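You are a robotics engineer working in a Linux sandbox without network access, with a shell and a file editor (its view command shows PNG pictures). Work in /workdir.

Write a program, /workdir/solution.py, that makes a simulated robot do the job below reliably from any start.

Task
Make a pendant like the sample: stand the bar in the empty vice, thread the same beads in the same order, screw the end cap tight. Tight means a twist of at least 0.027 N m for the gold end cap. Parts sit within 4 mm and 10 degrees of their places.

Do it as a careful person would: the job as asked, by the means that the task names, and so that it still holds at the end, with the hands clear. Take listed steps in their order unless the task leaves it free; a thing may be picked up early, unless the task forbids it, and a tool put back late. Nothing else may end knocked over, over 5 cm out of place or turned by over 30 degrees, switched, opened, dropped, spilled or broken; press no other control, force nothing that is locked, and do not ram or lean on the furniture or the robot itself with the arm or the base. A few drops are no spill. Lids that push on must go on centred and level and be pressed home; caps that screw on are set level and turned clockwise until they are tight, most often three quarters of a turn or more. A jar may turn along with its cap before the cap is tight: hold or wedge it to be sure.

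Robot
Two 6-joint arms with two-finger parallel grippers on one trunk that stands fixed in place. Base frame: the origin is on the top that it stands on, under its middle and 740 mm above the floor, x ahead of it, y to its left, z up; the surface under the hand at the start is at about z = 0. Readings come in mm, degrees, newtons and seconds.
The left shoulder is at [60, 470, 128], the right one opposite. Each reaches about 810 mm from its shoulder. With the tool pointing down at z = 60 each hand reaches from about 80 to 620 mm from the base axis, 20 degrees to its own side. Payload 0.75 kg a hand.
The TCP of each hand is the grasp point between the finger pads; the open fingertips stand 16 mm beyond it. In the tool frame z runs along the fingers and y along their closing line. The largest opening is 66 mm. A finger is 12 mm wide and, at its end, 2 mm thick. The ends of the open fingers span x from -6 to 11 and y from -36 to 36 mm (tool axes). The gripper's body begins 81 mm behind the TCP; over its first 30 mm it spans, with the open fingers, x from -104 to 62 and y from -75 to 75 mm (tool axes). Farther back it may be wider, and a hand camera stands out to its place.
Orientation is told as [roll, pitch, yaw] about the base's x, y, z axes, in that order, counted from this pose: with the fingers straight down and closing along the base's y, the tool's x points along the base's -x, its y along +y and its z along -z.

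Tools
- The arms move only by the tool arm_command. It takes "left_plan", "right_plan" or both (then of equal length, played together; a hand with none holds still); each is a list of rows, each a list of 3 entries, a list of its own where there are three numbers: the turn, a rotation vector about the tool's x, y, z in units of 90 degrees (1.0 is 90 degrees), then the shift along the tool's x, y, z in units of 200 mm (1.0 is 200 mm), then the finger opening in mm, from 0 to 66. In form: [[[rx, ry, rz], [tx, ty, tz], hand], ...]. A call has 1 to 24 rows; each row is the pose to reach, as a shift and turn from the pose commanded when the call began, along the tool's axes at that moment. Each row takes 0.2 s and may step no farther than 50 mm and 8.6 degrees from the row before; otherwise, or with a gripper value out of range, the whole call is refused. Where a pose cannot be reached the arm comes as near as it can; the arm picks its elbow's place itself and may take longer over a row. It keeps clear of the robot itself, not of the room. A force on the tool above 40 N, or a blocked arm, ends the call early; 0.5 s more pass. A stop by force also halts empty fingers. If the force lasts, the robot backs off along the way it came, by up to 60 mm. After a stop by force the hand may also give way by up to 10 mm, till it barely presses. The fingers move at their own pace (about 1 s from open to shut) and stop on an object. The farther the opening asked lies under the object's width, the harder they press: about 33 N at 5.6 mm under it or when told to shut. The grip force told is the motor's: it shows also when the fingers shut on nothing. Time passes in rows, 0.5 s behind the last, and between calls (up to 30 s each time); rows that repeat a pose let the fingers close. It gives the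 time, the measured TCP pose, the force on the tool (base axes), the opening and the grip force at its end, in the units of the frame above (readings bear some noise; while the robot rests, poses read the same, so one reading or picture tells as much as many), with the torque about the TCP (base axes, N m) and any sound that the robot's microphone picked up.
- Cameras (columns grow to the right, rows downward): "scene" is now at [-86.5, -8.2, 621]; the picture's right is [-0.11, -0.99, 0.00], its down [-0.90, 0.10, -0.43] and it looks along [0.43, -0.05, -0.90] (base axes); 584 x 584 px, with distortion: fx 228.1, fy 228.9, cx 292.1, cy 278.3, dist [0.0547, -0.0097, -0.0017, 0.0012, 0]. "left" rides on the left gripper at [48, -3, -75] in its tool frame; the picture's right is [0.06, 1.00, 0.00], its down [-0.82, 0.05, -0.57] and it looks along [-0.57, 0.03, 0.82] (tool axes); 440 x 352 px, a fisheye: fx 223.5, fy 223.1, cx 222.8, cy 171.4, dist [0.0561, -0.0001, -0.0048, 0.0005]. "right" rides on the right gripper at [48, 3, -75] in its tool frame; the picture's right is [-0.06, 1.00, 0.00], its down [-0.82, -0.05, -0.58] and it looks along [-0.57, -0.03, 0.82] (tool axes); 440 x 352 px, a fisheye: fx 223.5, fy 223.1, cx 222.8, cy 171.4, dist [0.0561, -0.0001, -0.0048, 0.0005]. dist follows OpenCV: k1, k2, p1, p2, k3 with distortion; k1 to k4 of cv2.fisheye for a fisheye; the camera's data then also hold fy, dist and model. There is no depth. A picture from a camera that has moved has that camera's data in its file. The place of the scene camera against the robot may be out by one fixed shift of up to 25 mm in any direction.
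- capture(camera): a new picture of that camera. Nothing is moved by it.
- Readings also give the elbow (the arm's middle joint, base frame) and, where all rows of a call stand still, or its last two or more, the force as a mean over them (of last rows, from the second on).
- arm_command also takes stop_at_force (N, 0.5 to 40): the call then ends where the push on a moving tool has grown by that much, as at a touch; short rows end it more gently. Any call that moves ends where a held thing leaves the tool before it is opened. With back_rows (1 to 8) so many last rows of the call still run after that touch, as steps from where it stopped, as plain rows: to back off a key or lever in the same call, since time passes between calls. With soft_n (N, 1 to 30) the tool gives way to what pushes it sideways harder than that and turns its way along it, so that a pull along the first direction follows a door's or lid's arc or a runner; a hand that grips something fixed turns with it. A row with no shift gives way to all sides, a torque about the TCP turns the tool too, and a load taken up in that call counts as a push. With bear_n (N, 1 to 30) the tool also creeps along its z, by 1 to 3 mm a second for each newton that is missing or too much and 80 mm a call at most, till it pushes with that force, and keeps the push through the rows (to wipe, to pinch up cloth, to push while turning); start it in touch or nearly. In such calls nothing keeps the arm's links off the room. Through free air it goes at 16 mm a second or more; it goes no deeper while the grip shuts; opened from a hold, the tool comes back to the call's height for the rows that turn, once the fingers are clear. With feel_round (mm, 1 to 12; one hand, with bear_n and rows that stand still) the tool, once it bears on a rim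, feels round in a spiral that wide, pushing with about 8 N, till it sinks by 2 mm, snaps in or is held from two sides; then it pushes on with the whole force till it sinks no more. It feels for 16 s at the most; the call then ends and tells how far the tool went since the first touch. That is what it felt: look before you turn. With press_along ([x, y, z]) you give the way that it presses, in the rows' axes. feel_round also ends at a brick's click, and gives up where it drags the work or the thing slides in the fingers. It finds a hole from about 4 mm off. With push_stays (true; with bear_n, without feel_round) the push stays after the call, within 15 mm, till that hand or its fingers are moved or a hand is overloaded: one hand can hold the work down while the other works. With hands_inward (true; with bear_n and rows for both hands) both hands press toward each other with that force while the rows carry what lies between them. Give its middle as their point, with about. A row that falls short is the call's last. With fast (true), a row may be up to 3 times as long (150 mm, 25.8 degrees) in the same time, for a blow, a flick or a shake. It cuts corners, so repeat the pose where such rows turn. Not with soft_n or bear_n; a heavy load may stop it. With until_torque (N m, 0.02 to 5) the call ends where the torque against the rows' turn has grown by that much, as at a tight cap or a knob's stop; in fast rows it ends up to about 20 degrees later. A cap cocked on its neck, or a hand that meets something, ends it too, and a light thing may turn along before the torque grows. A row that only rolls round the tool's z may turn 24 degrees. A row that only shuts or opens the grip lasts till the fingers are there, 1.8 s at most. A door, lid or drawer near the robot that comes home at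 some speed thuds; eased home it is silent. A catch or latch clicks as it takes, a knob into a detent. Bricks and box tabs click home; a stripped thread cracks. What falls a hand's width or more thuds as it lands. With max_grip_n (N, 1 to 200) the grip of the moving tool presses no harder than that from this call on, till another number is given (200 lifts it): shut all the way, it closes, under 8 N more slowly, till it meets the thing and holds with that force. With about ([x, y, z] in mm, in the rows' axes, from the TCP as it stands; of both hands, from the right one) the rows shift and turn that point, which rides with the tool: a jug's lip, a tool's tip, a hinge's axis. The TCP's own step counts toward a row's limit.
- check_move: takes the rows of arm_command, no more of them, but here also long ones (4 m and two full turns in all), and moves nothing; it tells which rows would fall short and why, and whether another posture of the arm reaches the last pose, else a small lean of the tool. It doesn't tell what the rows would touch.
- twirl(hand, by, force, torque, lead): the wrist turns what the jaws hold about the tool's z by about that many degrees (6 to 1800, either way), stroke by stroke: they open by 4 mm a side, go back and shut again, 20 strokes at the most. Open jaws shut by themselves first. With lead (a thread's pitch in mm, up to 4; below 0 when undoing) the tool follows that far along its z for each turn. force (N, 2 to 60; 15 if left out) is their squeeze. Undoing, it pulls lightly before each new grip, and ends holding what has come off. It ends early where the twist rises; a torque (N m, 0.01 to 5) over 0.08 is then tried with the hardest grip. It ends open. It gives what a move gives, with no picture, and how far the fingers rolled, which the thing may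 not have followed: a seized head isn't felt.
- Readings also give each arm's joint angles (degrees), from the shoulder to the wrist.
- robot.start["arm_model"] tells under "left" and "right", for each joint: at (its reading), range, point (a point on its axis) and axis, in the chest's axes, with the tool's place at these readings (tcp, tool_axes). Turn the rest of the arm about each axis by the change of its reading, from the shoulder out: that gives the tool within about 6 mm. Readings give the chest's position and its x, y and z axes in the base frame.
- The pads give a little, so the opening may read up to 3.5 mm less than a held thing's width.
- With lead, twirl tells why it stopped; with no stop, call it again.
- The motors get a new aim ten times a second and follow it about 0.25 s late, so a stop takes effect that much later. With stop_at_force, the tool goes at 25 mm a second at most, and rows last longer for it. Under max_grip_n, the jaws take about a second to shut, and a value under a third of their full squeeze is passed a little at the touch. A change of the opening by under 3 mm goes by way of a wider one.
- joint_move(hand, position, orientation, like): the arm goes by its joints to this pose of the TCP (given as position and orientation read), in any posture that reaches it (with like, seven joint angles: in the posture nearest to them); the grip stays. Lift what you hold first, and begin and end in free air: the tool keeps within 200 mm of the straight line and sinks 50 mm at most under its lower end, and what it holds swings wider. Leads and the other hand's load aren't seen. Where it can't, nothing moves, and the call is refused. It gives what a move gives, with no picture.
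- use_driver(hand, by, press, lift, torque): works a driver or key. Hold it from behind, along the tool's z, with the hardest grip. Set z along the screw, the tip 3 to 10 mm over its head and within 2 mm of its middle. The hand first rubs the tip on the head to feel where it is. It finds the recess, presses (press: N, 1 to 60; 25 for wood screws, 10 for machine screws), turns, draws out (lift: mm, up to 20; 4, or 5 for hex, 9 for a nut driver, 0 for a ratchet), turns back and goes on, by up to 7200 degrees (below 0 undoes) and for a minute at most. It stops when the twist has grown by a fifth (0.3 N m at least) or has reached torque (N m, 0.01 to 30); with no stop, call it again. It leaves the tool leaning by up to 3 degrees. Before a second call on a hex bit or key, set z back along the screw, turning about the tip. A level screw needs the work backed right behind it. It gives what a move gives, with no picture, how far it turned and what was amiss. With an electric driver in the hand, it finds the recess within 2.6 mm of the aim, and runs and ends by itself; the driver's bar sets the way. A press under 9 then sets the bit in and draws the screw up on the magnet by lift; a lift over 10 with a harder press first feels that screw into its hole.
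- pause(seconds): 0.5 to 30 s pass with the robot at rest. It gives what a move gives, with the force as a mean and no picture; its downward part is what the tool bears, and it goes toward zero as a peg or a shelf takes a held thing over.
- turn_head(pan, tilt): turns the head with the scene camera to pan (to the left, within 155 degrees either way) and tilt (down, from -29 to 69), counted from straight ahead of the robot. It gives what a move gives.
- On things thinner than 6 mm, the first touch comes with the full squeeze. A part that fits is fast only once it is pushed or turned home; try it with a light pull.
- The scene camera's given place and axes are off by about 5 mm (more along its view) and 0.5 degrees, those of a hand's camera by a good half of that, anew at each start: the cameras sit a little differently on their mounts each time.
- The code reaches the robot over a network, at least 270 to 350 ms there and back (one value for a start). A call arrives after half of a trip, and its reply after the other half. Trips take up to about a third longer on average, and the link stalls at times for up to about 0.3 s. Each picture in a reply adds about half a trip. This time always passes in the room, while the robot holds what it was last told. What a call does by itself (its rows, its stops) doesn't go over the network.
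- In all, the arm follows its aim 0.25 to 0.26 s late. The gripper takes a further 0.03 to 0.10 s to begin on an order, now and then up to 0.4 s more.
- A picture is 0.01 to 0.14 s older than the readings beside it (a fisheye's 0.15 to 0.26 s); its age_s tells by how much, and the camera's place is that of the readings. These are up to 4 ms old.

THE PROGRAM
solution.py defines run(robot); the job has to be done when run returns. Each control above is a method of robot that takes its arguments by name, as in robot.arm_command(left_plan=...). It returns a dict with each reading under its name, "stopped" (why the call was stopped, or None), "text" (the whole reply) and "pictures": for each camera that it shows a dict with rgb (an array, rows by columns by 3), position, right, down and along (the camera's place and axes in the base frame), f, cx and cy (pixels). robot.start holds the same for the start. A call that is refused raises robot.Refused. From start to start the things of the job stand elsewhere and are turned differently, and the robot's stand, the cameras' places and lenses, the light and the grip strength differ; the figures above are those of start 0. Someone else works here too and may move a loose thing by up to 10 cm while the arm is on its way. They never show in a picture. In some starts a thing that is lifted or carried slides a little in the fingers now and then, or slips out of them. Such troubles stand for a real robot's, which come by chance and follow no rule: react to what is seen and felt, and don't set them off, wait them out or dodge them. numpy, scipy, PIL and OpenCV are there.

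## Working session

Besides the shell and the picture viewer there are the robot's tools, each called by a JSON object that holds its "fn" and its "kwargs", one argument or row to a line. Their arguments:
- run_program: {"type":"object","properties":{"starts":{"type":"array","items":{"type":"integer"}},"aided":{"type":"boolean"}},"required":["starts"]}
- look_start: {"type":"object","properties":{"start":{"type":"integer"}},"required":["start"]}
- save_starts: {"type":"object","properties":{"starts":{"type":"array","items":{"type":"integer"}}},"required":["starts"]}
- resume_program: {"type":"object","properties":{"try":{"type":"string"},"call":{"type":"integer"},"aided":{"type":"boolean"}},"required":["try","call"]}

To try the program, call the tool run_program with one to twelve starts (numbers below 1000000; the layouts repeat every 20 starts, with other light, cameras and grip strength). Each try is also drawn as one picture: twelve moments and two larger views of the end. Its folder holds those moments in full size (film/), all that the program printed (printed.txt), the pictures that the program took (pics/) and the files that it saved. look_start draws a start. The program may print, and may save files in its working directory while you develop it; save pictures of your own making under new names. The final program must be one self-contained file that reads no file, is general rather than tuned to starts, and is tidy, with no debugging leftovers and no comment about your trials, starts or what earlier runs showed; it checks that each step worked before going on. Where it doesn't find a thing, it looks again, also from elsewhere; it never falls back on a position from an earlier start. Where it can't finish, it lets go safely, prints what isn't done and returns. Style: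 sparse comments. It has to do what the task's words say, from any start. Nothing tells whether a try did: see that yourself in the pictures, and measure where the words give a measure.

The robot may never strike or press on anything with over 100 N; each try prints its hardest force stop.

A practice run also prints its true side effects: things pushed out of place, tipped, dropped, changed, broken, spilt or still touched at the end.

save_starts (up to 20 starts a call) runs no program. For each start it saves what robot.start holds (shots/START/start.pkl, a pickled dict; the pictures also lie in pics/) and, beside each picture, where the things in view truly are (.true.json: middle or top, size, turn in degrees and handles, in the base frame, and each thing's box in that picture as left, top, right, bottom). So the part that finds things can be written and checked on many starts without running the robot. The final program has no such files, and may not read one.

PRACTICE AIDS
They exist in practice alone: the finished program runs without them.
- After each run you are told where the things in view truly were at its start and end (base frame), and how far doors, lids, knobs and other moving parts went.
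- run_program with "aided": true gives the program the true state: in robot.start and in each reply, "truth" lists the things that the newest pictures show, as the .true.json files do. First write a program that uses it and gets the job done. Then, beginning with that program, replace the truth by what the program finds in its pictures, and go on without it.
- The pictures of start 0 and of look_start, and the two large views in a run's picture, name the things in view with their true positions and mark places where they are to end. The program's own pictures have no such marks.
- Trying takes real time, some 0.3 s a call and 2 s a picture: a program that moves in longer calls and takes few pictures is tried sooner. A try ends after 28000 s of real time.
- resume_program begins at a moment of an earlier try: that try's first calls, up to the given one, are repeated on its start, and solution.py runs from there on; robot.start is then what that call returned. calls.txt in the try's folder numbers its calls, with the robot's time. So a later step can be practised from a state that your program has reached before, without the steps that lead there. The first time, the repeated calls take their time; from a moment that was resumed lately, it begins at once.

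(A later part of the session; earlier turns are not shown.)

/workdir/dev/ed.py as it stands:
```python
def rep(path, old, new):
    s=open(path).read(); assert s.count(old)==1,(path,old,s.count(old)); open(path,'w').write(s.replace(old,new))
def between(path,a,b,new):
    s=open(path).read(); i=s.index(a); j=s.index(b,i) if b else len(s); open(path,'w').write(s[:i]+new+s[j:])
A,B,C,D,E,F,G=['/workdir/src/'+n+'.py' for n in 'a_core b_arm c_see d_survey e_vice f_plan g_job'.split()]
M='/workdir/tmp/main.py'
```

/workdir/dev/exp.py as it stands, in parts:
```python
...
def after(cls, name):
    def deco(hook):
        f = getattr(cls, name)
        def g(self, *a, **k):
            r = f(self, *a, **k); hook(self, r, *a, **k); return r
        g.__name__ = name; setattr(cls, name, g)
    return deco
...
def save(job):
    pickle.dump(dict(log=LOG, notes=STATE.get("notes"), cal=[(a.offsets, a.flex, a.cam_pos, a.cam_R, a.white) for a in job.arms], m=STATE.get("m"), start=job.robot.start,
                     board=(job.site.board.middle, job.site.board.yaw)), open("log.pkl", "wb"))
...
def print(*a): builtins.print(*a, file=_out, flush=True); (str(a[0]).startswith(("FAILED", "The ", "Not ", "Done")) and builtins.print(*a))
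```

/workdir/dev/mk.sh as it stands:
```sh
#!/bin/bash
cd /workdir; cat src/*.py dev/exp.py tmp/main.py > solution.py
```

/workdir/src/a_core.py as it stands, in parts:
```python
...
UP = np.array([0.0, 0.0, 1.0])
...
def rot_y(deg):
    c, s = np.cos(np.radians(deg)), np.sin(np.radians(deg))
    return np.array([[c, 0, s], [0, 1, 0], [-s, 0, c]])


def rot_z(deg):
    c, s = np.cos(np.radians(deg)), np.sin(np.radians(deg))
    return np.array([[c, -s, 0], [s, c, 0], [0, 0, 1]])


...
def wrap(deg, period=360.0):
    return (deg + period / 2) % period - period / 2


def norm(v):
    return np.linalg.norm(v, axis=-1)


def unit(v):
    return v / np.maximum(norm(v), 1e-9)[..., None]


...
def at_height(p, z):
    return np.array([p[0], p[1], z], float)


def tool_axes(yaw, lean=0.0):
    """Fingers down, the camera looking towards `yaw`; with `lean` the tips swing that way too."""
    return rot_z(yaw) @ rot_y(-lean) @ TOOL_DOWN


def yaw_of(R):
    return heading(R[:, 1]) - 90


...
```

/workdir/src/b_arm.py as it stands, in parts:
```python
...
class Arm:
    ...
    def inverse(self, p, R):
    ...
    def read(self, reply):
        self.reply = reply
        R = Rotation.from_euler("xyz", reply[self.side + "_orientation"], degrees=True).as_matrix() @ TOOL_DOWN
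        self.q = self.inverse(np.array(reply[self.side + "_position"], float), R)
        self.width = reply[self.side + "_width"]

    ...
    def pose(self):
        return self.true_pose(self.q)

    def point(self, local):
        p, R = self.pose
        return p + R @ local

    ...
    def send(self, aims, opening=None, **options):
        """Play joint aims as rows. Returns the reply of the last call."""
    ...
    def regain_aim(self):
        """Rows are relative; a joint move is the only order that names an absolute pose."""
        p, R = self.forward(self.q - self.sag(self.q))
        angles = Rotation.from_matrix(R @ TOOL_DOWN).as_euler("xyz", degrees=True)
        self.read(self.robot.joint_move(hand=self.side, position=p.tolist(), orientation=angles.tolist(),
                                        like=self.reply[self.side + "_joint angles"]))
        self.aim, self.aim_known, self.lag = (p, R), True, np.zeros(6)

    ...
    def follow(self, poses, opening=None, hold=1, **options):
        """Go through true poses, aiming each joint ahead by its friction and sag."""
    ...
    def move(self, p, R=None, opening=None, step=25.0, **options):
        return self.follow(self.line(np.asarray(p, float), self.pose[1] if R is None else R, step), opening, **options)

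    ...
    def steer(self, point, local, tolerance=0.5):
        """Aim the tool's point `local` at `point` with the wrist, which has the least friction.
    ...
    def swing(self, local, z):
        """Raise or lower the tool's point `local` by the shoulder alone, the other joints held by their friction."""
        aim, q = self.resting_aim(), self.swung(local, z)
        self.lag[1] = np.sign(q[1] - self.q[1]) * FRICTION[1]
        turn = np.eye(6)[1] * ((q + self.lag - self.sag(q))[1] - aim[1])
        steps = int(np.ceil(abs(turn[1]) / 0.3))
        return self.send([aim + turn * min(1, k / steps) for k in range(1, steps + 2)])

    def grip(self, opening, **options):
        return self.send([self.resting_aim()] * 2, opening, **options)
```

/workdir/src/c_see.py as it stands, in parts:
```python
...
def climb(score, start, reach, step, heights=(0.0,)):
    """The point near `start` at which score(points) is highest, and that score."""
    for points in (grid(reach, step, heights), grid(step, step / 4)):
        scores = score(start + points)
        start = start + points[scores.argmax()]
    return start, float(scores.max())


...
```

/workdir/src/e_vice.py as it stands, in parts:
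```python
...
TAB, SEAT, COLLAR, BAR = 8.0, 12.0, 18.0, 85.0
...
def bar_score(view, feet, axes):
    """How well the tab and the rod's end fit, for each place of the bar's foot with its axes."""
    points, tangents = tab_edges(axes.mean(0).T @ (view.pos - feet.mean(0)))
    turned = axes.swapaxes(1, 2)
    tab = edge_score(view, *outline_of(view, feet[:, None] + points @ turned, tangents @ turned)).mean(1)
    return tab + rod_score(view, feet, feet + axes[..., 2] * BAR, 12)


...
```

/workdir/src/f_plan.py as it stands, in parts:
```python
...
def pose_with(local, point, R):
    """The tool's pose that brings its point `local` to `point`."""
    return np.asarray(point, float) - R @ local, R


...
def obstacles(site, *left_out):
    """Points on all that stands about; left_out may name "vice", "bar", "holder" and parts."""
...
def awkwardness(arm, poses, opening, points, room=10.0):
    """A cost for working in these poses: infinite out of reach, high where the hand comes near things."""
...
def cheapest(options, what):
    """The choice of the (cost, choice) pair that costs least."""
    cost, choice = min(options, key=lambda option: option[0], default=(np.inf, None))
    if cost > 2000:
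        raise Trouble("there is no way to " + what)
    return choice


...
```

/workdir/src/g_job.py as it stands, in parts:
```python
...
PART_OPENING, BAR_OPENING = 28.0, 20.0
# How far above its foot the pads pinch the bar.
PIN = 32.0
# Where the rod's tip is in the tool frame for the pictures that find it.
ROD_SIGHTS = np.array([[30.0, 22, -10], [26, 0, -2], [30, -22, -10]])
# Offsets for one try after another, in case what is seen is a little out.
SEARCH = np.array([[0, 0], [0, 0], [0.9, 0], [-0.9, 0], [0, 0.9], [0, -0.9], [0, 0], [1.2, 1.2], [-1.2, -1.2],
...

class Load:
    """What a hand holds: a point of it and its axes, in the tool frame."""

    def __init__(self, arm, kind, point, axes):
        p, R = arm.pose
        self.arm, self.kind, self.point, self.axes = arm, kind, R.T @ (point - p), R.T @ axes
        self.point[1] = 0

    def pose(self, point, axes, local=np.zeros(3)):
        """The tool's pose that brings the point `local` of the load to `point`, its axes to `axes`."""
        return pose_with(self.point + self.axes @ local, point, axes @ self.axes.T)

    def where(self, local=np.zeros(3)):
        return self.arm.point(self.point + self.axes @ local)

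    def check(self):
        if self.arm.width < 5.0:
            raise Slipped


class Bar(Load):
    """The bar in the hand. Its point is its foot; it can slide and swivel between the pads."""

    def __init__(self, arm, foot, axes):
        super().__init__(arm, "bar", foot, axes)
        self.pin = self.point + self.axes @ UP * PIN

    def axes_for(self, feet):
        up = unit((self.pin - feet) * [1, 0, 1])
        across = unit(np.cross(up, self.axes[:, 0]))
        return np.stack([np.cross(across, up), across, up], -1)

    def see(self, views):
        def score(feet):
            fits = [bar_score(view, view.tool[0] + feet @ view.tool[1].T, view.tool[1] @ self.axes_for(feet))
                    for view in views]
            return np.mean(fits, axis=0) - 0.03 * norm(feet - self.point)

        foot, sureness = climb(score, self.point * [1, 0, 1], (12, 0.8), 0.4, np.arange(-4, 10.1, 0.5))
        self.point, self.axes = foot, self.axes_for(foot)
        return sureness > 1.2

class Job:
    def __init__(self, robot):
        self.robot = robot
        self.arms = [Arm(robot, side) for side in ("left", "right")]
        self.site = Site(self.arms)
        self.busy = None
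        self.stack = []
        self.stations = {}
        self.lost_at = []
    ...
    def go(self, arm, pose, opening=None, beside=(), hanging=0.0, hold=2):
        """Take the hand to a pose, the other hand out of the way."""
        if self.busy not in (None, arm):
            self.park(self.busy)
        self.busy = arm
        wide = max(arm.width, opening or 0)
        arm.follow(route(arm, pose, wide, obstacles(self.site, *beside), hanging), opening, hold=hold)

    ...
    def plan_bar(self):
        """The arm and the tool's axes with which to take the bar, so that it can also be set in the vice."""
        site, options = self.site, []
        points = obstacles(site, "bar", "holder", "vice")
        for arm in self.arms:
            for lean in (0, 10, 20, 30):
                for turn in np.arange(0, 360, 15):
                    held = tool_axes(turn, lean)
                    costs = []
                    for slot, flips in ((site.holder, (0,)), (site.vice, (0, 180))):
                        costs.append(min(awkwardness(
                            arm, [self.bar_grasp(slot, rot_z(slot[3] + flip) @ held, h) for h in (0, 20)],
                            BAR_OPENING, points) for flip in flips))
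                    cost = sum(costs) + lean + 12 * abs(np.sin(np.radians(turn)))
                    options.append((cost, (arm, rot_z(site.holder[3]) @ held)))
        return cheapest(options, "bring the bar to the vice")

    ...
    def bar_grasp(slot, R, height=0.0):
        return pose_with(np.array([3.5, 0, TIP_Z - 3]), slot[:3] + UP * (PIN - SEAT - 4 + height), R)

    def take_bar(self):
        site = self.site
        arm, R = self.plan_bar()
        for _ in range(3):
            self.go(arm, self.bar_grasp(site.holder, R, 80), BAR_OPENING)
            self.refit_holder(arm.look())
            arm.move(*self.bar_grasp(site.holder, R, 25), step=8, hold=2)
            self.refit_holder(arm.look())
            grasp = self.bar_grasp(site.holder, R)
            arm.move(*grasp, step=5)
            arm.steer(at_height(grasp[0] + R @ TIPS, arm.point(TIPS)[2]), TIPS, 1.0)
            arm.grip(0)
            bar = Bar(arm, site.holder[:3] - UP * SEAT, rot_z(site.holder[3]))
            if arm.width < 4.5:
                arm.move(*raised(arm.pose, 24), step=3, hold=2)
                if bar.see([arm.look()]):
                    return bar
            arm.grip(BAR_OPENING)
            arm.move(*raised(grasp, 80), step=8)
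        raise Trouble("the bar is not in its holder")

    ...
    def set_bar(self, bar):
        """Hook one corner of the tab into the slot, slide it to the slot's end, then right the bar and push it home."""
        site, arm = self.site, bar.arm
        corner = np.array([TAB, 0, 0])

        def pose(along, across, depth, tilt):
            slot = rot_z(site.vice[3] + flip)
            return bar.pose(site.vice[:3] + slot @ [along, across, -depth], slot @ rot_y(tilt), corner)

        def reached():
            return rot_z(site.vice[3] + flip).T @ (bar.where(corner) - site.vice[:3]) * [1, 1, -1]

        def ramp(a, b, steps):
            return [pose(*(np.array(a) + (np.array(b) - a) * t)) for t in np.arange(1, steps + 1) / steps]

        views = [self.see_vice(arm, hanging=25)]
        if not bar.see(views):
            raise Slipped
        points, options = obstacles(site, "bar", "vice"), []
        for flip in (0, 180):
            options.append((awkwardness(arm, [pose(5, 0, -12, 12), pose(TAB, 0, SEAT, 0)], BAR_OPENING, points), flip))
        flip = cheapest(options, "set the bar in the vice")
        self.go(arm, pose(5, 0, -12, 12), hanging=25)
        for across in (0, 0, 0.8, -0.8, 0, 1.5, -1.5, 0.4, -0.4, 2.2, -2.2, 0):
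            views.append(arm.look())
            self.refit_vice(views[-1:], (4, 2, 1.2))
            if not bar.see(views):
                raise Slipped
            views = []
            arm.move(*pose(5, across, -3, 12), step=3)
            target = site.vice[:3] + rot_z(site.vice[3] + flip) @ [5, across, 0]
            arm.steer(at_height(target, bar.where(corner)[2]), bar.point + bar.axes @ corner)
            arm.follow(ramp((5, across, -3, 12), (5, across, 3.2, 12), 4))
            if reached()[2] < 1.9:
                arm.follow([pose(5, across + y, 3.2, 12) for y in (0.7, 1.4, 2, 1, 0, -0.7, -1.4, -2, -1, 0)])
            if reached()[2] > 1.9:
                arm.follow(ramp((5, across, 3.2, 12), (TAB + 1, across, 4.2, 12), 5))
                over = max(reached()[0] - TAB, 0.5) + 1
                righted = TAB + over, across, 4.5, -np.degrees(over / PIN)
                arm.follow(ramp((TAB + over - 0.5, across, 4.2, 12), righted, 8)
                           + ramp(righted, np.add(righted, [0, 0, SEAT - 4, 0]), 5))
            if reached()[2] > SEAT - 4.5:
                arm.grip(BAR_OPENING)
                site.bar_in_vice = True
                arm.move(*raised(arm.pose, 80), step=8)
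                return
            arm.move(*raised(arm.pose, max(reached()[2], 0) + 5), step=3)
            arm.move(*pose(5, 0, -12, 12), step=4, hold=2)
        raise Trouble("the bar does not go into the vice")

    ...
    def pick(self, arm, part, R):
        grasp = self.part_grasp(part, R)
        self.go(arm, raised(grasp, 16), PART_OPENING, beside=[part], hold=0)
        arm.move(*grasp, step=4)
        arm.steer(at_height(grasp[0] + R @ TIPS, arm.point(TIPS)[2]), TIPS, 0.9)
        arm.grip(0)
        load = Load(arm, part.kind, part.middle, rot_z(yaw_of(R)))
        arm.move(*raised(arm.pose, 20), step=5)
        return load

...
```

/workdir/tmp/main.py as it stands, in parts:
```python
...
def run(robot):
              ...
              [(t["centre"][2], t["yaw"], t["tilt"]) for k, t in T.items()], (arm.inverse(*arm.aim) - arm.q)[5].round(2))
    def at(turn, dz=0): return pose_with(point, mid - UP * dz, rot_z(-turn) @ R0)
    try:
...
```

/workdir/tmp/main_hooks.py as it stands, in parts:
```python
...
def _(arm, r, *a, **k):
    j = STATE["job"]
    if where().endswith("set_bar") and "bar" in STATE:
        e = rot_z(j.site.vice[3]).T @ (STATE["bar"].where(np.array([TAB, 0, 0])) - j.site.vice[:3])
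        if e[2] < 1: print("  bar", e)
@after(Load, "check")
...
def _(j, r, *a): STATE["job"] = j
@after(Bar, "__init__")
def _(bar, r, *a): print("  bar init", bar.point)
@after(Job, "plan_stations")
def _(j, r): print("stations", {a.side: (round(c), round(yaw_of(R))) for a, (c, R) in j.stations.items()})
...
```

```bash
cd /workdir && cat runs/024_start12/out.txt; cat runs/024_start12/printed.txt | tail
```

```text
  grip  10.7 15.3
shut [-0.3   0.7  -3.63] 25 10.7 [0.7, -3.9, -0.5] 0.03 [(24.0, 137.0, 0), (110.0, 153.0, 1)] 0.04
roll [ 0.07 -0.11 -0.11] -15 10.5 [-2.5, 9.6, -1.9] 0.13 [(24.0, 137.0, 0), (114.0, 114.0, 0)] 0.24
roll [ 0.59 -1.63 -0.68] -55 10.5 [-0.9, -0.8, 1.0] 0.13 [(24.0, 137.0, 0), (113.0, 75.0, 1)] 0.08
roll [-0.44  0.13 -3.35] -95 10.5 [3.0, -10.1, -0.3] 0.08 [(24.0, 137.0, 0), (111.0, 37.0, 1)] 0.36
roll [-0.24 -0.04 -4.27] -135 10.5 [3.5, -14.6, 0.7] 0.12 [(24.0, 137.0, 0), (110.0, -2.0, 1)] 0.33
roll [-0.46  0.02 -3.78] -175 10.5 [2.7, -13.8, 1.9] 0.1 [(24.0, 137.0, 0), (110.0, -41.0, 1)] 0.66
  grip  10.9 10.8
shut [-1.38 -0.51 -2.69] 25 10.9 [-2.0, 8.6, 0.2] 0.03 [(24.0, 137.0, 0), (110.0, -40.0, 2)] -0.09
roll [ 0.82 -0.79  0.16] -15 10.9 [-0.3, 3.1, 1.4] 0.1 [(24.0, 137.0, 0), (113.0, -80.0, 1)] 0.2
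roll [ 0.05 -0.38  1.83] -55 10.9 [-2.7, 8.5, -1.9] 0.1 [(24.0, 137.0, 0), (115.0, -120.0, 2)] 0.12
roll [-0.17 -0.15 -1.98] -95 10.9 [2.0, -7.9, 0.8] 0.14 [(24.0, 137.0, 0), (111.0, -159.0, 3)] 0.35
roll [-0.42  0.11 -2.46] -135 10.9 [1.4, -6.8, -1.2] 0.1 [(24.0, 137.0, 0), (111.0, 161.0, 3)] 0.25
roll [-1.02 -0.46 -3.34] -175 10.9 [2.6, -15.0, 0.7] 0.12 [(24.0, 137.0, 0), (109.0, 121.0, 2)] 0.47
  grip  11.1 10.1
shut [-0.47 -0.73 -3.04] 25 11.1 [-0.8, 1.4, -0.6] -0.01 [(24.0, 137.0, 0), (110.0, 122.0, 2)] 0.05
roll [ 0.4  -0.36 -0.02] -15 11.1 [-2.3, 9.1, -3.0] 0.14 [(24.0, 137.0, 0), (69.0, 134.0, 2), (113.0, 84.0, 2)] 0.52
roll [ 0.54 -1.52 -0.21] -55 11.1 [-0.6, 6.3, -0.4] 0.12 [(24.0, 137.0, 0), (113.0, 69.0, 2)] 0.46
roll [-0.14  0.05 -2.66] -95 10.9 [1.4, -5.7, -1.4] 0.14 [(24.0, 136.0, 0), (110.0, 69.0, 2)] 0.43
roll [ 0.11 -0.4  -2.79] -135 11.1 [3.7, -14.7, 1.9] 0.12 [(24.0, 136.0, 0), (110.0, 69.0, 1)] 0.4
roll [-0.1  -0.43 -3.35] -175 11.1 [4.6, -14.8, 1.8] 0.08 [(24.0, 136.0, 0), (109.0, 69.0, 0)] 0.19
  grip  10.7 8.4
shut [ 0.39  0.06 -3.32] 25 10.7 [-0.7, 0.7, -0.3] 0.0 [(24.0, 136.0, 0), (110.0, 70.0, 0)] -0.07
roll [ 0.6   0.16 -0.5 ] -15 10.9 [-2.7, 11.6, -2.1] 0.14 [(24.0, 123.0, 0), (113.0, 50.0, 0)] 0.15
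roll [ 0.19 -0.78 -0.47] -55 10.7 [-2.0, 5.2, 0.0] 0.14 [(24.0, 123.0, 0), (113.0, 50.0, 0)] 0.13
roll [-0.5   0.16 -2.25] -95 10.7 [1.7, -6.3, -0.6] 0.16 [(24.0, 123.0, 0), (112.0, 50.0, 0)] 0.58
roll [-0.89 -0.92 -2.64] -135 10.9 [2.8, -13.7, 1.9] 0.12 [(24.0, 123.0, 0), (111.0, 50.0, 1)] 0.05
roll [-0.43 -0.04 -3.67] -175 10.7 [2.6, -12.3, 0.0] 0.12 [(24.0, 123.0, 0), (110.0, 50.0, 0)] 0.36
  grip  11.1 7.9
shut [-0.47 -0.81 -3.35] 25 11.1 [0.1, 3.0, 0.4] 0.03 [(24.0, 123.0, 0), (109.0, 53.0, 3)] -0.3
roll [ 0.3 -0.1  0.3] -15 11.1 [-2.8, 11.0, -1.9] 0.17 [(24.0, 121.0, 0), (69.0, 118.0, 1), (113.0, 48.0, 1)] 0.25
roll [ 0.92 -0.98 -0.27] -55 10.9 [-1.5, 8.8, -1.0] 0.14 [(24.0, 121.0, 0), (69.0, 118.0, 1), (113.0, 48.0, 1)] 0.38
roll [-0.14 -0.03 -2.54] -95 11.1 [2.8, -9.7, 1.0] 0.16 [(24.0, 121.0, 0), (111.0, 48.0, 1)] 0.29
roll [-0.16 -0.23 -2.43] -135 11.1 [1.4, -5.6, 0.0] 0.11 [(24.0, 121.0, 0), (111.0, 48.0, 1)] 0.28
roll [-0.01 -0.3  -3.11] -175 10.9 [3.5, -13.5, 1.8] 0.17 [(24.0, 121.0, 0), (109.0, 48.0, 0)] 0.57
  grip  10.9 10.5
shut [-0.4  -0.2  -3.36] 25 10.9 [2.0, -9.7, 1.9] -0.01 [(24.0, 121.0, 0), (109.0, 49.0, 0)] -0.13
roll [ 0.65  0.07 -0.3 ] -15 11.1 [-2.2, 11.5, -3.4] 0.12 [(24.0, 121.0, 0), (112.0, 48.0, 0)] 0.34
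roll [ 0.51 -0.73 -0.08] -55 10.9 [-2.2, 9.0, -2.7] 0.18 [(24.0, 119.0, 0), (112.0, 46.0, 1)] 0.2
roll [-0.09 -0.53 -2.32] -95 10.9 [2.7, -8.7, -0.7] 0.17 [(24.0, 119.0, 0), (110.0, 45.0, 1)] 0.39
roll [-0.6   0.64 -2.54] -135 11.1 [0.4, -2.9, -1.5] 0.16 [(24.0, 119.0, 0), (110.0, 46.0, 0)] 0.28
roll [-0.64 -0.47 -2.79] -175 10.9 [4.0, -13.4, 0.2] 0.13 [(24.0, 118.0, 0), (109.0, 46.0, 1)] 0.61
  grip  10.5 15.5
shut [ 0.19  0.47 -2.89] 25 10.5 [0.5, -2.6, -1.1] -0.04 [(24.0, 118.0, 0), (111.0, 46.0, 0)] -0.2
roll [ 0.74 -0.23  0.53] -15 10.5 [-1.1, 6.1, -0.7] 0.13 [(24.0, 99.0, 0), (71.0, 96.0, 0), (114.0, 26.0, 0)] 0.33
roll [ 0.75 -0.62  0.23] -55 10.5 [-1.3, 4.4, -1.2] 0.16 [(24.0, 98.0, 0), (70.0, 95.0, 0), (114.0, 24.0, 0)] 0.45
roll [ 0.19 -0.66 -2.  ] -95 10.5 [2.5, -10.3, 1.5] 0.19 [(24.0, 98.0, 0), (112.0, 25.0, 1)] 0.37
roll [-0.13 -0.33 -2.8 ] -135 10.5 [3.1, -12.2, 0.1] 0.17 [(24.0, 98.0, 0), (111.0, 25.0, 1)] 0.55
roll [-0.31 -0.69 -3.19] -175 10.5 [3.4, -13.3, 2.0] 0.15 [(24.0, 98.0, 0), (111.0, 24.0, 1)] 0.64
  grip  10.9 11.1
shut [-0.3   1.03 -3.39] 25 10.9 [0.0, 3.0, -0.7] 0.02 [(24.0, 98.0, 0), (109.0, 28.0, 3)] -0.04
roll [ 0.47  0.54 -0.17] -15 10.9 [-4.1, 13.7, -2.8] 0.14 [(24.0, 97.0, 0), (69.0, 94.0, 1), (112.0, 24.0, 1)] 0.55
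roll [ 0.7  -1.12 -0.12] -55 10.9 [-1.6, 7.6, -1.0] 0.14 [(24.0, 97.0, 0), (69.0, 94.0, 1), (113.0, 23.0, 1)] 0.16
roll [-0.01 -0.26 -1.9 ] -95 10.9 [3.3, -11.4, 1.6] 0.13 [(24.0, 97.0, 0), (111.0, 24.0, 0)] 0.56
roll [-0.34 -0.51 -1.98] -135 10.9 [3.3, -12.2, 0.2] 0.14 [(24.0, 97.0, 0), (111.0, 24.0, 0)] 0.54
roll [-0.46 -0.53 -3.02] -175 10.9 [3.4, -14.0, 1.6] 0.17 [(24.0, 97.0, 0), (109.0, 23.0, 0)] 0.63
  grip  11.1 10.1
shut [-0.23  1.17 -3.48] 25 11.1 [0.4, -3.6, 0.5] 0.02 [(24.0, 97.0, 0), (109.0, 24.0, 1)] -0.2
roll [ 0.98 -0.1  -0.09] -15 11.1 [-2.9, 12.5, -2.9] 0.14 [(24.0, 93.0, 0), (69.0, 90.0, 0), (112.0, 20.0, 0)] 0.35
roll [ 1.12 -0.87  0.09] -55 10.9 [-3.0, 13.4, -3.1] 0.14 [(24.0, 93.0, 0), (69.0, 90.0, 0), (112.0, 20.0, 0)] 0.09
roll [ 0.29 -1.3  -0.61] -95 10.9 [3.6, -11.1, 1.1] 0.14 [(24.0, 93.0, 0), (112.0, 20.0, 0)] 0.41
roll [-0.38 -1.05 -2.45] -135 11.1 [2.1, -9.2, 0.5] 0.13 [(24.0, 93.0, 0), (110.0, 20.0, 1)] 0.58
roll [ 0.14 -0.55 -2.84] -175 10.9 [3.3, -14.1, 2.3] 0.09 [(24.0, 93.0, 0), (109.0, 20.0, 1)] 0.23
```

View /workdir/runs/024_start12/film.png

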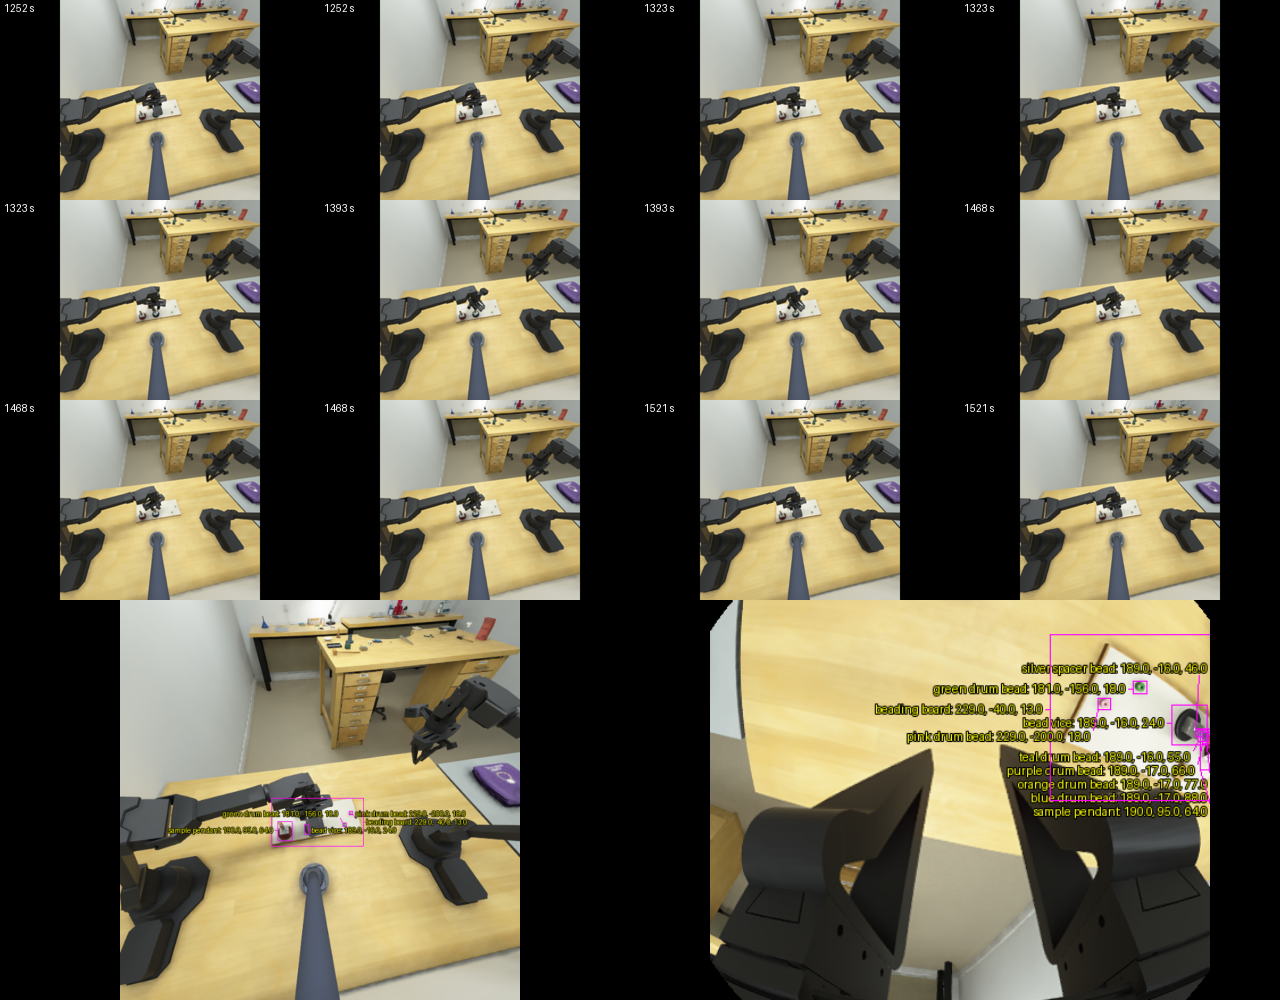

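```bash
cd /workdir && python - <<'EOF'
exec(open('dev/ed.py').read())
between(M,'    def at(turn, dz=0)',None,'''    point = np.array([1., 0, 11]); mid = mid - UP * 3
    def at(turn, dz=0): return pose_with(point, mid - UP * dz, rot_z(-turn) @ R0)
    def roll(by, step=20, opening=None, **k):
        aim = arm.inverse(*arm.aim); n = int(np.ceil(abs(by) / step))
        return arm.send([aim + np.eye(6)[5] * by * i / n for i in range(1, n + 1)], opening, **k)
    def tq(): return arm.reply[arm.side + "_wrist_torque"][2]
    def series(tag, n=24, by=5):
        T = []
        for i in range(n): roll(by); T.append(tq())
        print(tag, "torque", round(np.mean(T), 4), "+-", round(np.std(T) / np.sqrt(n), 4), T); rep(tag)
    def ready(force, press=0):
        arm.grip(24); arm.regain_aim(); arm.follow([at(t) for t in np.linspace(wrap(yaw_of(R0) - yaw_of(arm.pose[1])), -100, 32)], 24)
        arm.steer(at_height(mid, arm.point(point)[2]), point)
        if force: arm.grip(0, max_grip_n=force)
        if press: arm.swing(point, arm.point(point)[2] - press)
        rep("ready")
    try:
        arm.move(*at(100), step=4)
        ready(0); series("open")
        ready(20); series("grip20 free")
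        ready(20)
        for k in range(4): r = roll(50, 6, until_torque=0.02); rep("until .02 " + str(r["stopped"]))
        ready(7); roll(200); rep("grip7")
        ready(7); series("grip7 slip")
        ready(20); series("grip20 no press")
        ready(20, 3); series("grip20 press3")
        for u in (0.02, 0.04):
            ready(20, 3)
            for k in range(3): r = roll(30, 3, until_torque=u); rep(f"until {u} " + str(r["stopped"]))
        ready(200, 4); series("grip200 press4")
        arm.grip(24)
    finally: save(j)
''')
EOF
bash dev/mk.sh
```

```text
(no output)
```

{"fn": "resume_program", "kwargs": {
  "try": "022_start12",
  "call": 774,
  "aided": true
}}

```text
start 12: the program ran to its end; ended at 1624 s after 272 calls; force stops 0; side effects: none; picture: runs/025_start12/film.png
truly, at the start (base frame, mm): bead vice middle [188.0, -17.0, 24.0], turned 137.0 degrees; pendant bar middle [269.0, 33.0, 57.0], turned 180.0 degrees; silver spacer bead middle [282.0, -305.0, 4.0], turned 19.0 degrees; teal drum bead middle [112.0, -241.0, 6.0], turned -76.0 degrees; purple drum bead middle [248.0, -105.0, 18.0], turned 10.0 degrees; orange drum bead middle [165.0, -125.0, 18.0], turned -170.0 degrees; blue drum bead middle [331.0, 19.0, 6.0], turned 54.0 degrees; silver spacer bead middle [166.0, -272.0, 4.0], turned -124.0 degrees; gold end cap middle [331.0, 217.0, 6.0], turned 95.0 degrees; sample pendant middle [190.0, 95.0, 64.0], turned 90.0 degrees; pink drum bead middle [229.0, -200.0, 18.0], turned 90.0 degrees; beading board middle [229.0, -40.0, 13.0], turned 90.0 degrees; green drum bead middle [181.0, -156.0, 18.0], turned 90.0 degrees
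truly, at the end (base frame, mm): bead vice middle [192.0, -16.0, 24.0], turned 105.0 degrees; pendant bar middle [193.0, -17.0, 66.0], turned 105.0 degrees; silver spacer bead middle [193.0, -17.0, 98.0], turned 13.0 degrees; teal drum bead middle [193.0, -17.0, 55.0], turned -147.0 degrees; purple drum bead middle [193.0, -17.0, 66.0], turned -50.0 degrees; orange drum bead middle [193.0, -17.0, 77.0], turned 77.0 degrees; blue drum bead middle [193.0, -17.0, 88.0], turned -137.0 degrees; silver spacer bead middle [192.0, -16.0, 46.0], turned -155.0 degrees; gold end cap middle [193.0, -17.0, 109.0], turned 35.0 degrees; beading board middle [229.0, -40.0, 13.0], turned 90.0 degrees; sample pendant middle [190.0, 95.0, 64.0], turned 90.0 degrees; green drum bead middle [181.0, -156.0, 18.0], turned 90.0 degrees; pink drum bead middle [229.0, -200.0, 18.0], turned 90.0 degrees
```

```bash
cd /workdir && cat runs/025_start12/out.txt | cut -c1-330
```

```text
ready [ 0.26 -0.21 -4.06] 25 24.4 [1.6, -4.8, -0.3] 0.02 [(24.0, 137.0, 0), (110.0, 152.0, 0)] -0.03
open torque 0.1029 +- 0.0036 [0.13, 0.11, 0.09, 0.12, 0.09, 0.09, 0.12, 0.11, 0.11, 0.1, 0.12, 0.1, 0.12, 0.11, 0.1, 0.08, 0.1, 0.12, 0.11, 0.11, 0.07, 0.05, 0.11, 0.1]
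open [ 0.52  1.21 -2.08] -94 24.4 [0.0, 2.6, -1.7] 0.1 [(24.0, 137.0, 0), (110.0, 152.0, 0)] 0.43
  grip  10.5 17.8
ready [ 0.24  0.09 -2.66] 25 10.5 [-0.8, 3.2, 0.1] -0.07 [(24.0, 137.0, 0), (110.0, 152.0, 1)] -0.06
grip20 free torque 0.105 +- 0.004 [0.11, 0.09, 0.09, 0.11, 0.13, 0.09, 0.09, 0.1, 0.09, 0.12, 0.14, 0.1, 0.1, 0.12, 0.1, 0.15, 0.11, 0.08, 0.11, 0.08, 0.13, 0.09, 0.12, 0.07]
grip20 free [ 0.99 -0.   -1.11] -94 10.5 [-0.2, 0.3, -0.3] 0.07 [(24.0, 137.0, 0), (112.0, 38.0, 2)] 0.55
  grip  10.5 17.4
ready [-1.42 -0.37 -3.75] 25 10.5 [-0.8, 2.5, -0.3] 0.05 [(24.0, 137.0, 0), (110.0, 40.0, 1)] -0.06
until .02 None [-1.43  0.39 -3.61] -24 10.5 [-0.3, -2.8, 0.1] 0.09 [(24.0, 137.0, 0), (110.0, -9.0, 1)] 0.31
until .02 None [-0.11 -0.14 -2.23] -74 10.5 [0.8, -4.9, 0.5] 0.14 [(24.0, 137.0, 0), (111.0, -59.0, 1)] 0.4
until .02 None [ 0.49 -0.02 -2.24] -125 10.5 [0.1, -3.0, -1.0] 0.07 [(24.0, 137.0, 0), (67.0, 134.0, 0), (112.0, -109.0, 0)] 0.17
until .02 None [ 1.22 -1.24 -2.53] -174 10.5 [1.0, -3.7, 0.3] 0.09 [(24.0, 137.0, 0), (67.0, 134.0, 0), (111.0, -159.0, 0)] 0.48
  grip  10.7 12.5
ready [-0.37 -0.55 -2.79] 25 10.7 [1.8, -2.7, 0.5] -0.09 [(24.0, 137.0, 0), (110.0, -158.0, 1)] -0.05
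grip7 [ 0.73 -0.43 -2.43] -174 10.7 [-0.1, -0.7, -0.4] 0.17 [(24.0, 131.0, 0), (110.0, 57.0, 0)] 0.52
  grip  10.9 7.0
ready [-0.78 -0.02 -2.91] 25 10.9 [-1.3, 3.6, 1.2] 0.02 [(24.0, 131.0, 0), (109.0, 59.0, 0)] -0.28
grip7 slip torque 0.1354 +- 0.0045 [0.14, 0.11, 0.14, 0.12, 0.13, 0.14, 0.11, 0.13, 0.17, 0.11, 0.13, 0.11, 0.13, 0.12, 0.16, 0.12, 0.18, 0.14, 0.14, 0.14, 0.1, 0.15, 0.19, 0.14]
grip7 slip [ 0.03  1.84 -1.7 ] -94 10.9 [-1.9, 6.2, 0.2] 0.14 [(24.0, 130.0, 0), (109.0, 58.0, 2)] 0.4
  grip  10.5 17.8
ready [-0.03  1.3  -2.63] 25 10.5 [-1.9, 6.1, 0.1] 0.04 [(24.0, 130.0, 0), (109.0, 59.0, 1)] -0.14
grip20 no press torque 0.1621 +- 0.0054 [0.11, 0.11, 0.17, 0.15, 0.19, 0.18, 0.14, 0.15, 0.14, 0.15, 0.16, 0.19, 0.17, 0.14, 0.15, 0.18, 0.18, 0.19, 0.19, 0.15, 0.12, 0.19, 0.2, 0.19]
grip20 no press [ 0.06  1.28 -1.99] -94 10.5 [-0.3, -5.0, 1.1] 0.19 [(24.0, 117.0, 0), (110.0, 44.0, 2)] 0.54
  grip  10.5 17.9
ready [-0.23 -0.16 -1.86] 25 10.5 [-1.4, 9.4, 3.3] 0.03 [(24.0, 117.0, 0), (109.0, 45.0, 2)] -0.13
  !! 204 arm_command stopped in row 1 (left hand): the held thing left the tool; the commanded pose is now the measured one [] 
grip20 press3 torque 0.1533 +- 0.0144 [0.2, 0.18, 0.16, 0.1, 0.14, 0.22, 0.19, 0.2, 0.14, 0.16, 0.16, 0.16, 0.15, 0.14, 0.14, 0.2, 0.18, 0.17, 0.27, 0.14, 0.17, 0.12, 0.13, -0.14]
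grip20 press3 [ 2.83  1.36 -4.68] -89 0.0 [-1.5, 3.4, -0.5] -0.14 [(24.0, 109.0, 0), (66.0, 109.0, 9), (109.0, 39.0, 9)] 0.05
  grip  10.5 17.8
ready [ 0.58 -0.33 -2.57] 25 10.5 [-2.4, 8.4, 1.6] -0.03 [(24.0, 109.0, 0), (109.0, 39.0, 3)] -0.08
until 0.02 None [ 1.    0.14 -3.39] -4 10.5 [-1.5, 8.8, 1.2] 0.08 [(24.0, 108.0, 0), (109.0, 36.0, 2)] 0.5
until 0.02 None [ 1.79  0.83 -4.26] -34 10.5 [-1.0, 7.0, 1.7] 0.1 [(24.0, 108.0, 0), (109.0, 35.0, 1)] 0.49
until 0.02 None [ 2.33  1.15 -4.95] -64 10.5 [-1.6, 6.9, 0.3] 0.09 [(24.0, 108.0, 0), (109.0, 35.0, 1)] 0.26
  grip  10.5 18.2
ready [ 0.84 -0.16 -4.01] 25 10.5 [-1.1, 3.8, 3.2] -0.01 [(24.0, 108.0, 0), (109.0, 37.0, 0)] -0.09
until 0.04 None [ 1.14 -1.15 -4.92] -4 10.5 [-0.5, 2.5, 3.0] 0.13 [(24.0, 108.0, 0), (109.0, 36.0, 1)] 0.53
until 0.04 None [ 1.62  0.48 -5.67] -34 10.1 [-0.7, 3.2, 2.4] 0.18 [(24.0, 108.0, 0), (66.0, 105.0, 3), (109.0, 34.0, 3)] 0.46
until 0.04 None [ 2.3   0.33 -5.57] -64 9.4 [1.9, -4.9, 7.2] 0.12 [(24.0, 107.0, 0), (66.0, 104.0, 5), (109.0, 34.0, 5)] 0.69
  grip  10.1 32.8
ready [-0.18 -0.66 -3.15] 25 10.1 [-3.2, 11.5, 2.8] -0.04 [(24.0, 107.0, 0), (109.0, 35.0, 0)] -0.08
  !! 261 arm_command stopped in row 1 (left hand): the held thing left the tool; the commanded pose is now the measured one [] 
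grip200 press4 torque 0.16 +- 0.0148 [0.17, 0.17, 0.25, 0.15, 0.22, 0.23, 0.23, 0.2, 0.3, 0.18, 0.24, 0.18, 0.23, 0.18, -0.03, 0.07, 0.09, 0.14, 0.16, 0.08, 0.1, 0.1, 0.09, 0.11]
grip200 press4 [ 1.45  1.11 -4.43] -94 0.0 [-1.3, 4.6, -0.9] 0.11 [(24.0, 105.0, 0), (66.0, 104.0, 9), (109.0, 34.0, 9)] 0.74
```

```bash
cd /workdir && python - <<'EOF'
exec(open('dev/ed.py').read())
between(G,'class Load:','class Job:','''class Load:
    """What a hand holds: a point of it and its axes, in the tool frame."""

    def __init__(self, arm, kind, point, axes, tool):
        p, R = tool
        self.arm, self.kind, self.point, self.axes = arm, kind, R.T @ (point - p), R.T @ axes
        self.point[1] = 0

    def pose(self, point, axes, local=np.zeros(3)):
        """The tool's pose that brings the point `local` of the load to `point`, its axes to `axes`."""
        return pose_with(self.point + self.axes @ local, point, axes @ self.axes.T)

    def where(self, local=np.zeros(3)):
        return self.arm.point(self.point + self.axes @ local)

    def check(self):
        if self.arm.width < 5.0:
            raise Slipped


class Bar(Load):
    """The bar in the hand. Its point is its foot; it can slide and swivel between the pads."""

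    def __init__(self, arm, slot, tool):
        super().__init__(arm, "bar", slot[:3] - UP * SEAT, rot_z(slot[3]), tool)
        self.pin = self.point + self.axes @ UP * PIN

    def axes_for(self, feet):
        up = unit((self.pin - feet) * [1, 0, 1])
        across = unit(np.cross(up, self.axes[:, 0]))
        return np.stack([np.cross(across, up), across, up], -1)

    def see(self, views):
        def score(feet):
            fits = [bar_score(view, view.tool[0] + feet @ view.tool[1].T, view.tool[1] @ self.axes_for(feet))
                    for view in views]
            return np.mean(fits, axis=0) - 0.03 * norm(feet - self.point)

        foot, sureness = climb(score, self.point * [1, 0, 1], (12, 0.8), 0.4, np.arange(-4, 10.1, 0.5))
        self.point, self.axes = foot, self.axes_for(foot)
        return sureness > 1.2

    def hooked(self, vice, way, along, across, depth, tilt):
        """The tool's pose with the tab's leading corner at a place in the slot.

        The way is the turn of the slot's axes and that of the bar's, each 0 or 180.
        """
        slot, turn = rot_z(vice[3] + way[0]), rot_z(way[1])
        return self.pose(vice[:3] + slot @ [along, across, -depth], slot @ rot_y(tilt) @ turn, turn @ CORNER)

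    def ways_in(self, vice, points):
        return [(awkwardness(self.arm, [self.hooked(vice, way, *place) for place in (HOVER, (TAB, 0, SEAT, -4))],
                             BAR_OPENING, points), way) for way in ((0, 0), (0, 180), (180, 0), (180, 180))]


''')
rep(G,'PIN = 32.0\n','''PIN = 32.0
# The tab's corner that goes in first, and its place over the slot: along, across, depth, tilt.
CORNER, HOVER = np.array([TAB, 0, 0]), (5, 0, -12, 12)
''')
between(G,'                    held = tool_axes(turn, lean)','        return cheapest(options, "bring the bar','''                    R = tool_axes(site.holder[3] + turn, lean)
                    poses = [self.bar_grasp(site.holder, R, height) for height in (0, 20)]
                    cost = awkwardness(arm, poses, BAR_OPENING, points)
                    if cost < np.inf:
                        cost += min(Bar(arm, site.holder, poses[0]).ways_in(site.vice, points))[0]
                    options.append((cost + lean + 12 * abs(np.sin(np.radians(turn))), (arm, R)))
''')
rep(G,'bar = Bar(arm, site.holder[:3] - UP * SEAT, rot_z(site.holder[3]))','bar = Bar(arm, site.holder, arm.pose)')
rep(G,'load = Load(arm, part.kind, part.middle, rot_z(yaw_of(R)))','load = Load(arm, part.kind, part.middle, rot_z(yaw_of(R)), arm.pose)')
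between(G,'        corner = np.array([TAB, 0, 0])\n','        def ramp','''
        def pose(*place):
            return bar.hooked(site.vice, way, *place)

        def reached():
            return rot_z(site.vice[3] + way[0]).T @ (bar.where(corner) - site.vice[:3]) * [1, 1, -1]

''')
between(G,'        points, options = obstacles(site, "bar", "vice"), []','        for across in (0, 0','''        way = cheapest(bar.ways_in(site.vice, obstacles(site, "bar", "vice")), "set the bar in the vice")
        corner = rot_z(way[1]) @ CORNER
        self.go(arm, pose(*HOVER), hanging=25)
''')
rep(G,'rot_z(site.vice[3] + flip) @ [5, across, 0]','rot_z(site.vice[3] + way[0]) @ [5, across, 0]')
rep(G,'arm.move(*pose(5, 0, -12, 12), step=4, hold=2)','arm.move(*pose(*HOVER), step=4, hold=2)')
for f in (M,'/workdir/tmp/main_hooks.py'):
    rep(f,'''@after(Bar, "__init__")
def _(bar, r, *a): print("  bar init", bar.point)
''','')
    rep(f,'''        e = rot_z(j.site.vice[3]).T @ (STATE["bar"].where(np.array([TAB, 0, 0])) - j.site.vice[:3])
''','''        e = min((rot_z(j.site.vice[3]).T @ (STATE["bar"].where(s * CORNER) - j.site.vice[:3]) for s in (1, -1)), key=lambda e: e[2])
''')
EOF
bash dev/mk.sh; grep -n "flip" src/g_job.py
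```

```text
(no output)
```

{"fn": "run_program", "kwargs": {
  "starts": [8,12,1,9],
  "aided": true
}}

```text
start 8: the program ran to its end; ended at 969 s after 607 calls; force stops 0; side effects: pendant bead2 is still touched; picture: runs/026_start8/film.png
truly, at the start (base frame, mm): bead vice middle [215.0, -40.0, 24.0], turned 124.0 degrees; pendant bar middle [219.0, 33.0, 57.0], turned -180.0 degrees; silver spacer bead middle [297.0, -230.0, 4.0], turned 172.0 degrees; teal drum bead middle [207.0, 204.0, 6.0], turned 20.0 degrees; purple drum bead middle [301.0, -139.0, 6.0], turned 25.0 degrees; orange drum bead middle [294.0, -191.0, 6.0], turned -133.0 degrees; blue drum bead middle [46.0, -209.0, 6.0], turned 120.0 degrees; silver spacer bead middle [232.0, 81.0, 16.0], turned -39.0 degrees; gold end cap middle [367.0, 95.0, 6.0], turned 170.0 degrees; beading board middle [179.0, -40.0, 13.0], turned 90.0 degrees; sample pendant middle [140.0, 95.0, 64.0], turned 90.0 degrees; green drum bead middle [131.0, -156.0, 18.0], turned 90.0 degrees; pink drum bead middle [179.0, -200.0, 18.0], turned 90.0 degrees
truly, at the end (base frame, mm): bead vice middle [213.0, -35.0, 24.0], turned 122.0 degrees; pendant bar middle [213.0, -35.0, 66.0], turned 122.0 degrees; silver spacer bead middle [297.0, -230.0, 4.0], turned 172.0 degrees; teal drum bead middle [207.0, 204.0, 6.0], turned 20.0 degrees; purple drum bead middle [214.0, -33.0, 118.0], turned 52.0 degrees; orange drum bead middle [294.0, -191.0, 6.0], turned -133.0 degrees; blue drum bead middle [46.0, -209.0, 6.0], turned 120.0 degrees; silver spacer bead middle [232.0, 81.0, 16.0], turned -39.0 degrees; gold end cap middle [367.0, 95.0, 6.0], turned 170.0 degrees; beading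 board middle [179.0, -40.0, 13.0], turned 90.0 degrees; sample pendant middle [140.0, 95.0, 64.0], turned 90.0 degrees; green drum bead middle [131.0, -156.0, 18.0], turned 90.0 degrees; pink drum bead middle [179.0, -200.0, 18.0], turned 90.0 degrees
The sample, from the vice up: purple
FAILED ['run', 'run', 'peckmap'] Trouble('map done')

start 12: the program ran to its end; ended at 930 s after 588 calls; force stops 0; side effects: pendant bead2 is still touched; picture: runs/026_start12/film.png
truly, at the start (base frame, mm): bead vice middle [188.0, -17.0, 24.0], turned 137.0 degrees; pendant bar middle [269.0, 33.0, 57.0], turned 180.0 degrees; silver spacer bead middle [282.0, -305.0, 4.0], turned 19.0 degrees; teal drum bead middle [112.0, -241.0, 6.0], turned -76.0 degrees; purple drum bead middle [248.0, -105.0, 18.0], turned 10.0 degrees; orange drum bead middle [165.0, -125.0, 18.0], turned -170.0 degrees; blue drum bead middle [331.0, 19.0, 6.0], turned 54.0 degrees; silver spacer bead middle [166.0, -272.0, 4.0], turned -124.0 degrees; gold end cap middle [331.0, 217.0, 6.0], turned 95.0 degrees; sample pendant middle [190.0, 95.0, 64.0], turned 90.0 degrees; pink drum bead middle [229.0, -200.0, 18.0], turned 90.0 degrees; beading board middle [229.0, -40.0, 13.0], turned 90.0 degrees; green drum bead middle [181.0, -156.0, 18.0], turned 90.0 degrees
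truly, at the end (base frame, mm): bead vice middle [188.0, -17.0, 24.0], turned 137.0 degrees; pendant bar middle [188.0, -17.0, 66.0], turned 137.0 degrees; teal drum bead middle [112.0, -241.0, 6.0], turned -76.0 degrees; purple drum bead middle [186.0, -16.0, 122.0], turned 8.0 degrees; orange drum bead middle [165.0, -125.0, 18.0], turned -170.0 degrees; blue drum bead middle [331.0, 19.0, 6.0], turned 54.0 degrees; gold end cap middle [331.0, 217.0, 6.0], turned 95.0 degrees; beading board middle [229.0, -40.0, 13.0], turned 90.0 degrees; sample pendant middle [190.0, 95.0, 64.0], turned 90.0 degrees; green drum bead middle [181.0, -156.0, 18.0], turned 90.0 degrees; pink drum bead middle [229.0, -200.0, 18.0], turned 90.0 degrees
The sample, from the vice up: purple
FAILED ['run', 'run', 'peckmap'] Trouble('map done')

start 1: the program ran to its end; ended at 987 s after 597 calls; force stops 0; side effects: pendant bead2 is still touched; picture: runs/026_start1/film.png
truly, at the start (base frame, mm): bead vice middle [183.0, -182.0, 12.0], turned -89.0 degrees; pendant bar middle [269.0, 133.0, 57.0], turned 180.0 degrees; silver spacer bead middle [159.0, 44.0, 16.0], turned 0.0 degrees; teal drum bead middle [350.0, 42.0, 6.0], turned -32.0 degrees; purple drum bead middle [154.0, 1.0, 18.0], turned 143.0 degrees; orange drum bead middle [324.0, -22.0, 6.0], turned -175.0 degrees; blue drum bead middle [440.0, -97.0, 6.0], turned -151.0 degrees; silver spacer bead middle [89.0, -53.0, 4.0], turned 83.0 degrees; gold end cap middle [302.0, -98.0, 18.0], turned 74.0 degrees; pink drum bead middle [229.0, -100.0, 18.0], turned 90.0 degrees; green drum bead middle [181.0, -56.0, 18.0], turned 90.0 degrees; sample pendant middle [190.0, 195.0, 64.0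], turned 90.0 degrees
truly, at the end (base frame, mm): bead vice middle [183.0, -182.0, 12.0], turned -89.0 degrees; pendant bar middle [213.0, -181.0, 18.0], turned 81.0 degrees; teal drum bead middle [350.0, 42.0, 6.0], turned -32.0 degrees; purple drum bead middle [182.0, -181.0, 113.0], turned 143.0 degrees; orange drum bead middle [324.0, -22.0, 6.0], turned -175.0 degrees; blue drum bead middle [440.0, -97.0, 6.0], turned -151.0 degrees; gold end cap middle [302.0, -98.0, 18.0], turned 74.0 degrees; pink drum bead middle [229.0, -100.0, 18.0], turned 90.0 degrees; green drum bead middle [181.0, -56.0, 18.0], turned 90.0 degrees; beading board middle [229.0, 60.0, 13.0], turned 90.0 degrees; sample pendant middle [190.0, 195.0, 64.0], turned 90.0 degrees
The sample, from the vice up: purple
FAILED ['run', 'run', 'peckmap'] Trouble('map done')

start 9: the program ran to its end; ended at 129 s after 51 calls; force stops 0; side effects: pendant bar is still touched; picture: runs/026_start9/film.png
truly, at the start (base frame, mm): bead vice middle [147.0, -136.0, 12.0], turned 137.0 degrees; pendant bar middle [219.0, 183.0, 57.0], turned 180.0 degrees; silver spacer bead middle [297.0, 31.0, 4.0], turned 20.0 degrees; teal drum bead middle [119.0, 146.0, 18.0], turned 158.0 degrees; purple drum bead middle [333.0, 120.0, 6.0], turned -136.0 degrees; orange drum bead middle [250.0, 175.0, 18.0], turned -63.0 degrees; blue drum bead middle [222.0, -30.0, 18.0], turned -85.0 degrees; silver spacer bead middle [290.0, 210.0, 4.0], turned -142.0 degrees; gold end cap middle [187.0, 70.0, 18.0], turned -139.0 degrees; beading board middle [179.0, 110.0, 13.0], turned 90.0 degrees; pink drum bead middle [179.0, -50.0, 18.0], turned 90.0 degrees; sample pendant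 middle [140.0, 245.0, 64.0], turned 90.0 degrees; green drum bead middle [131.0, -6.0, 18.0], turned 90.0 degrees
truly, at the end (base frame, mm): bead vice middle [147.0, -136.0, 12.0], turned 137.0 degrees; pendant bar middle [144.0, -162.0, 125.0], turned 90.0 degrees; teal drum bead middle [119.0, 146.0, 18.0], turned 158.0 degrees; blue drum bead middle [222.0, -30.0, 18.0], turned -85.0 degrees; gold end cap middle [187.0, 70.0, 18.0], turned -139.0 degrees; pink drum bead middle [179.0, -50.0, 18.0], turned 90.0 degrees; green drum bead middle [131.0, -6.0, 18.0], turned 90.0 degrees; beading board middle [179.0, 110.0, 13.0], turned 90.0 degrees; sample pendant middle [140.0, 245.0, 64.0], turned 90.0 degrees
The sample, from the vice up: purple
FAILED ['run', 'run', 'set_bar', 'cheapest'] Trouble('there is no way to set the bar in the vice')
```

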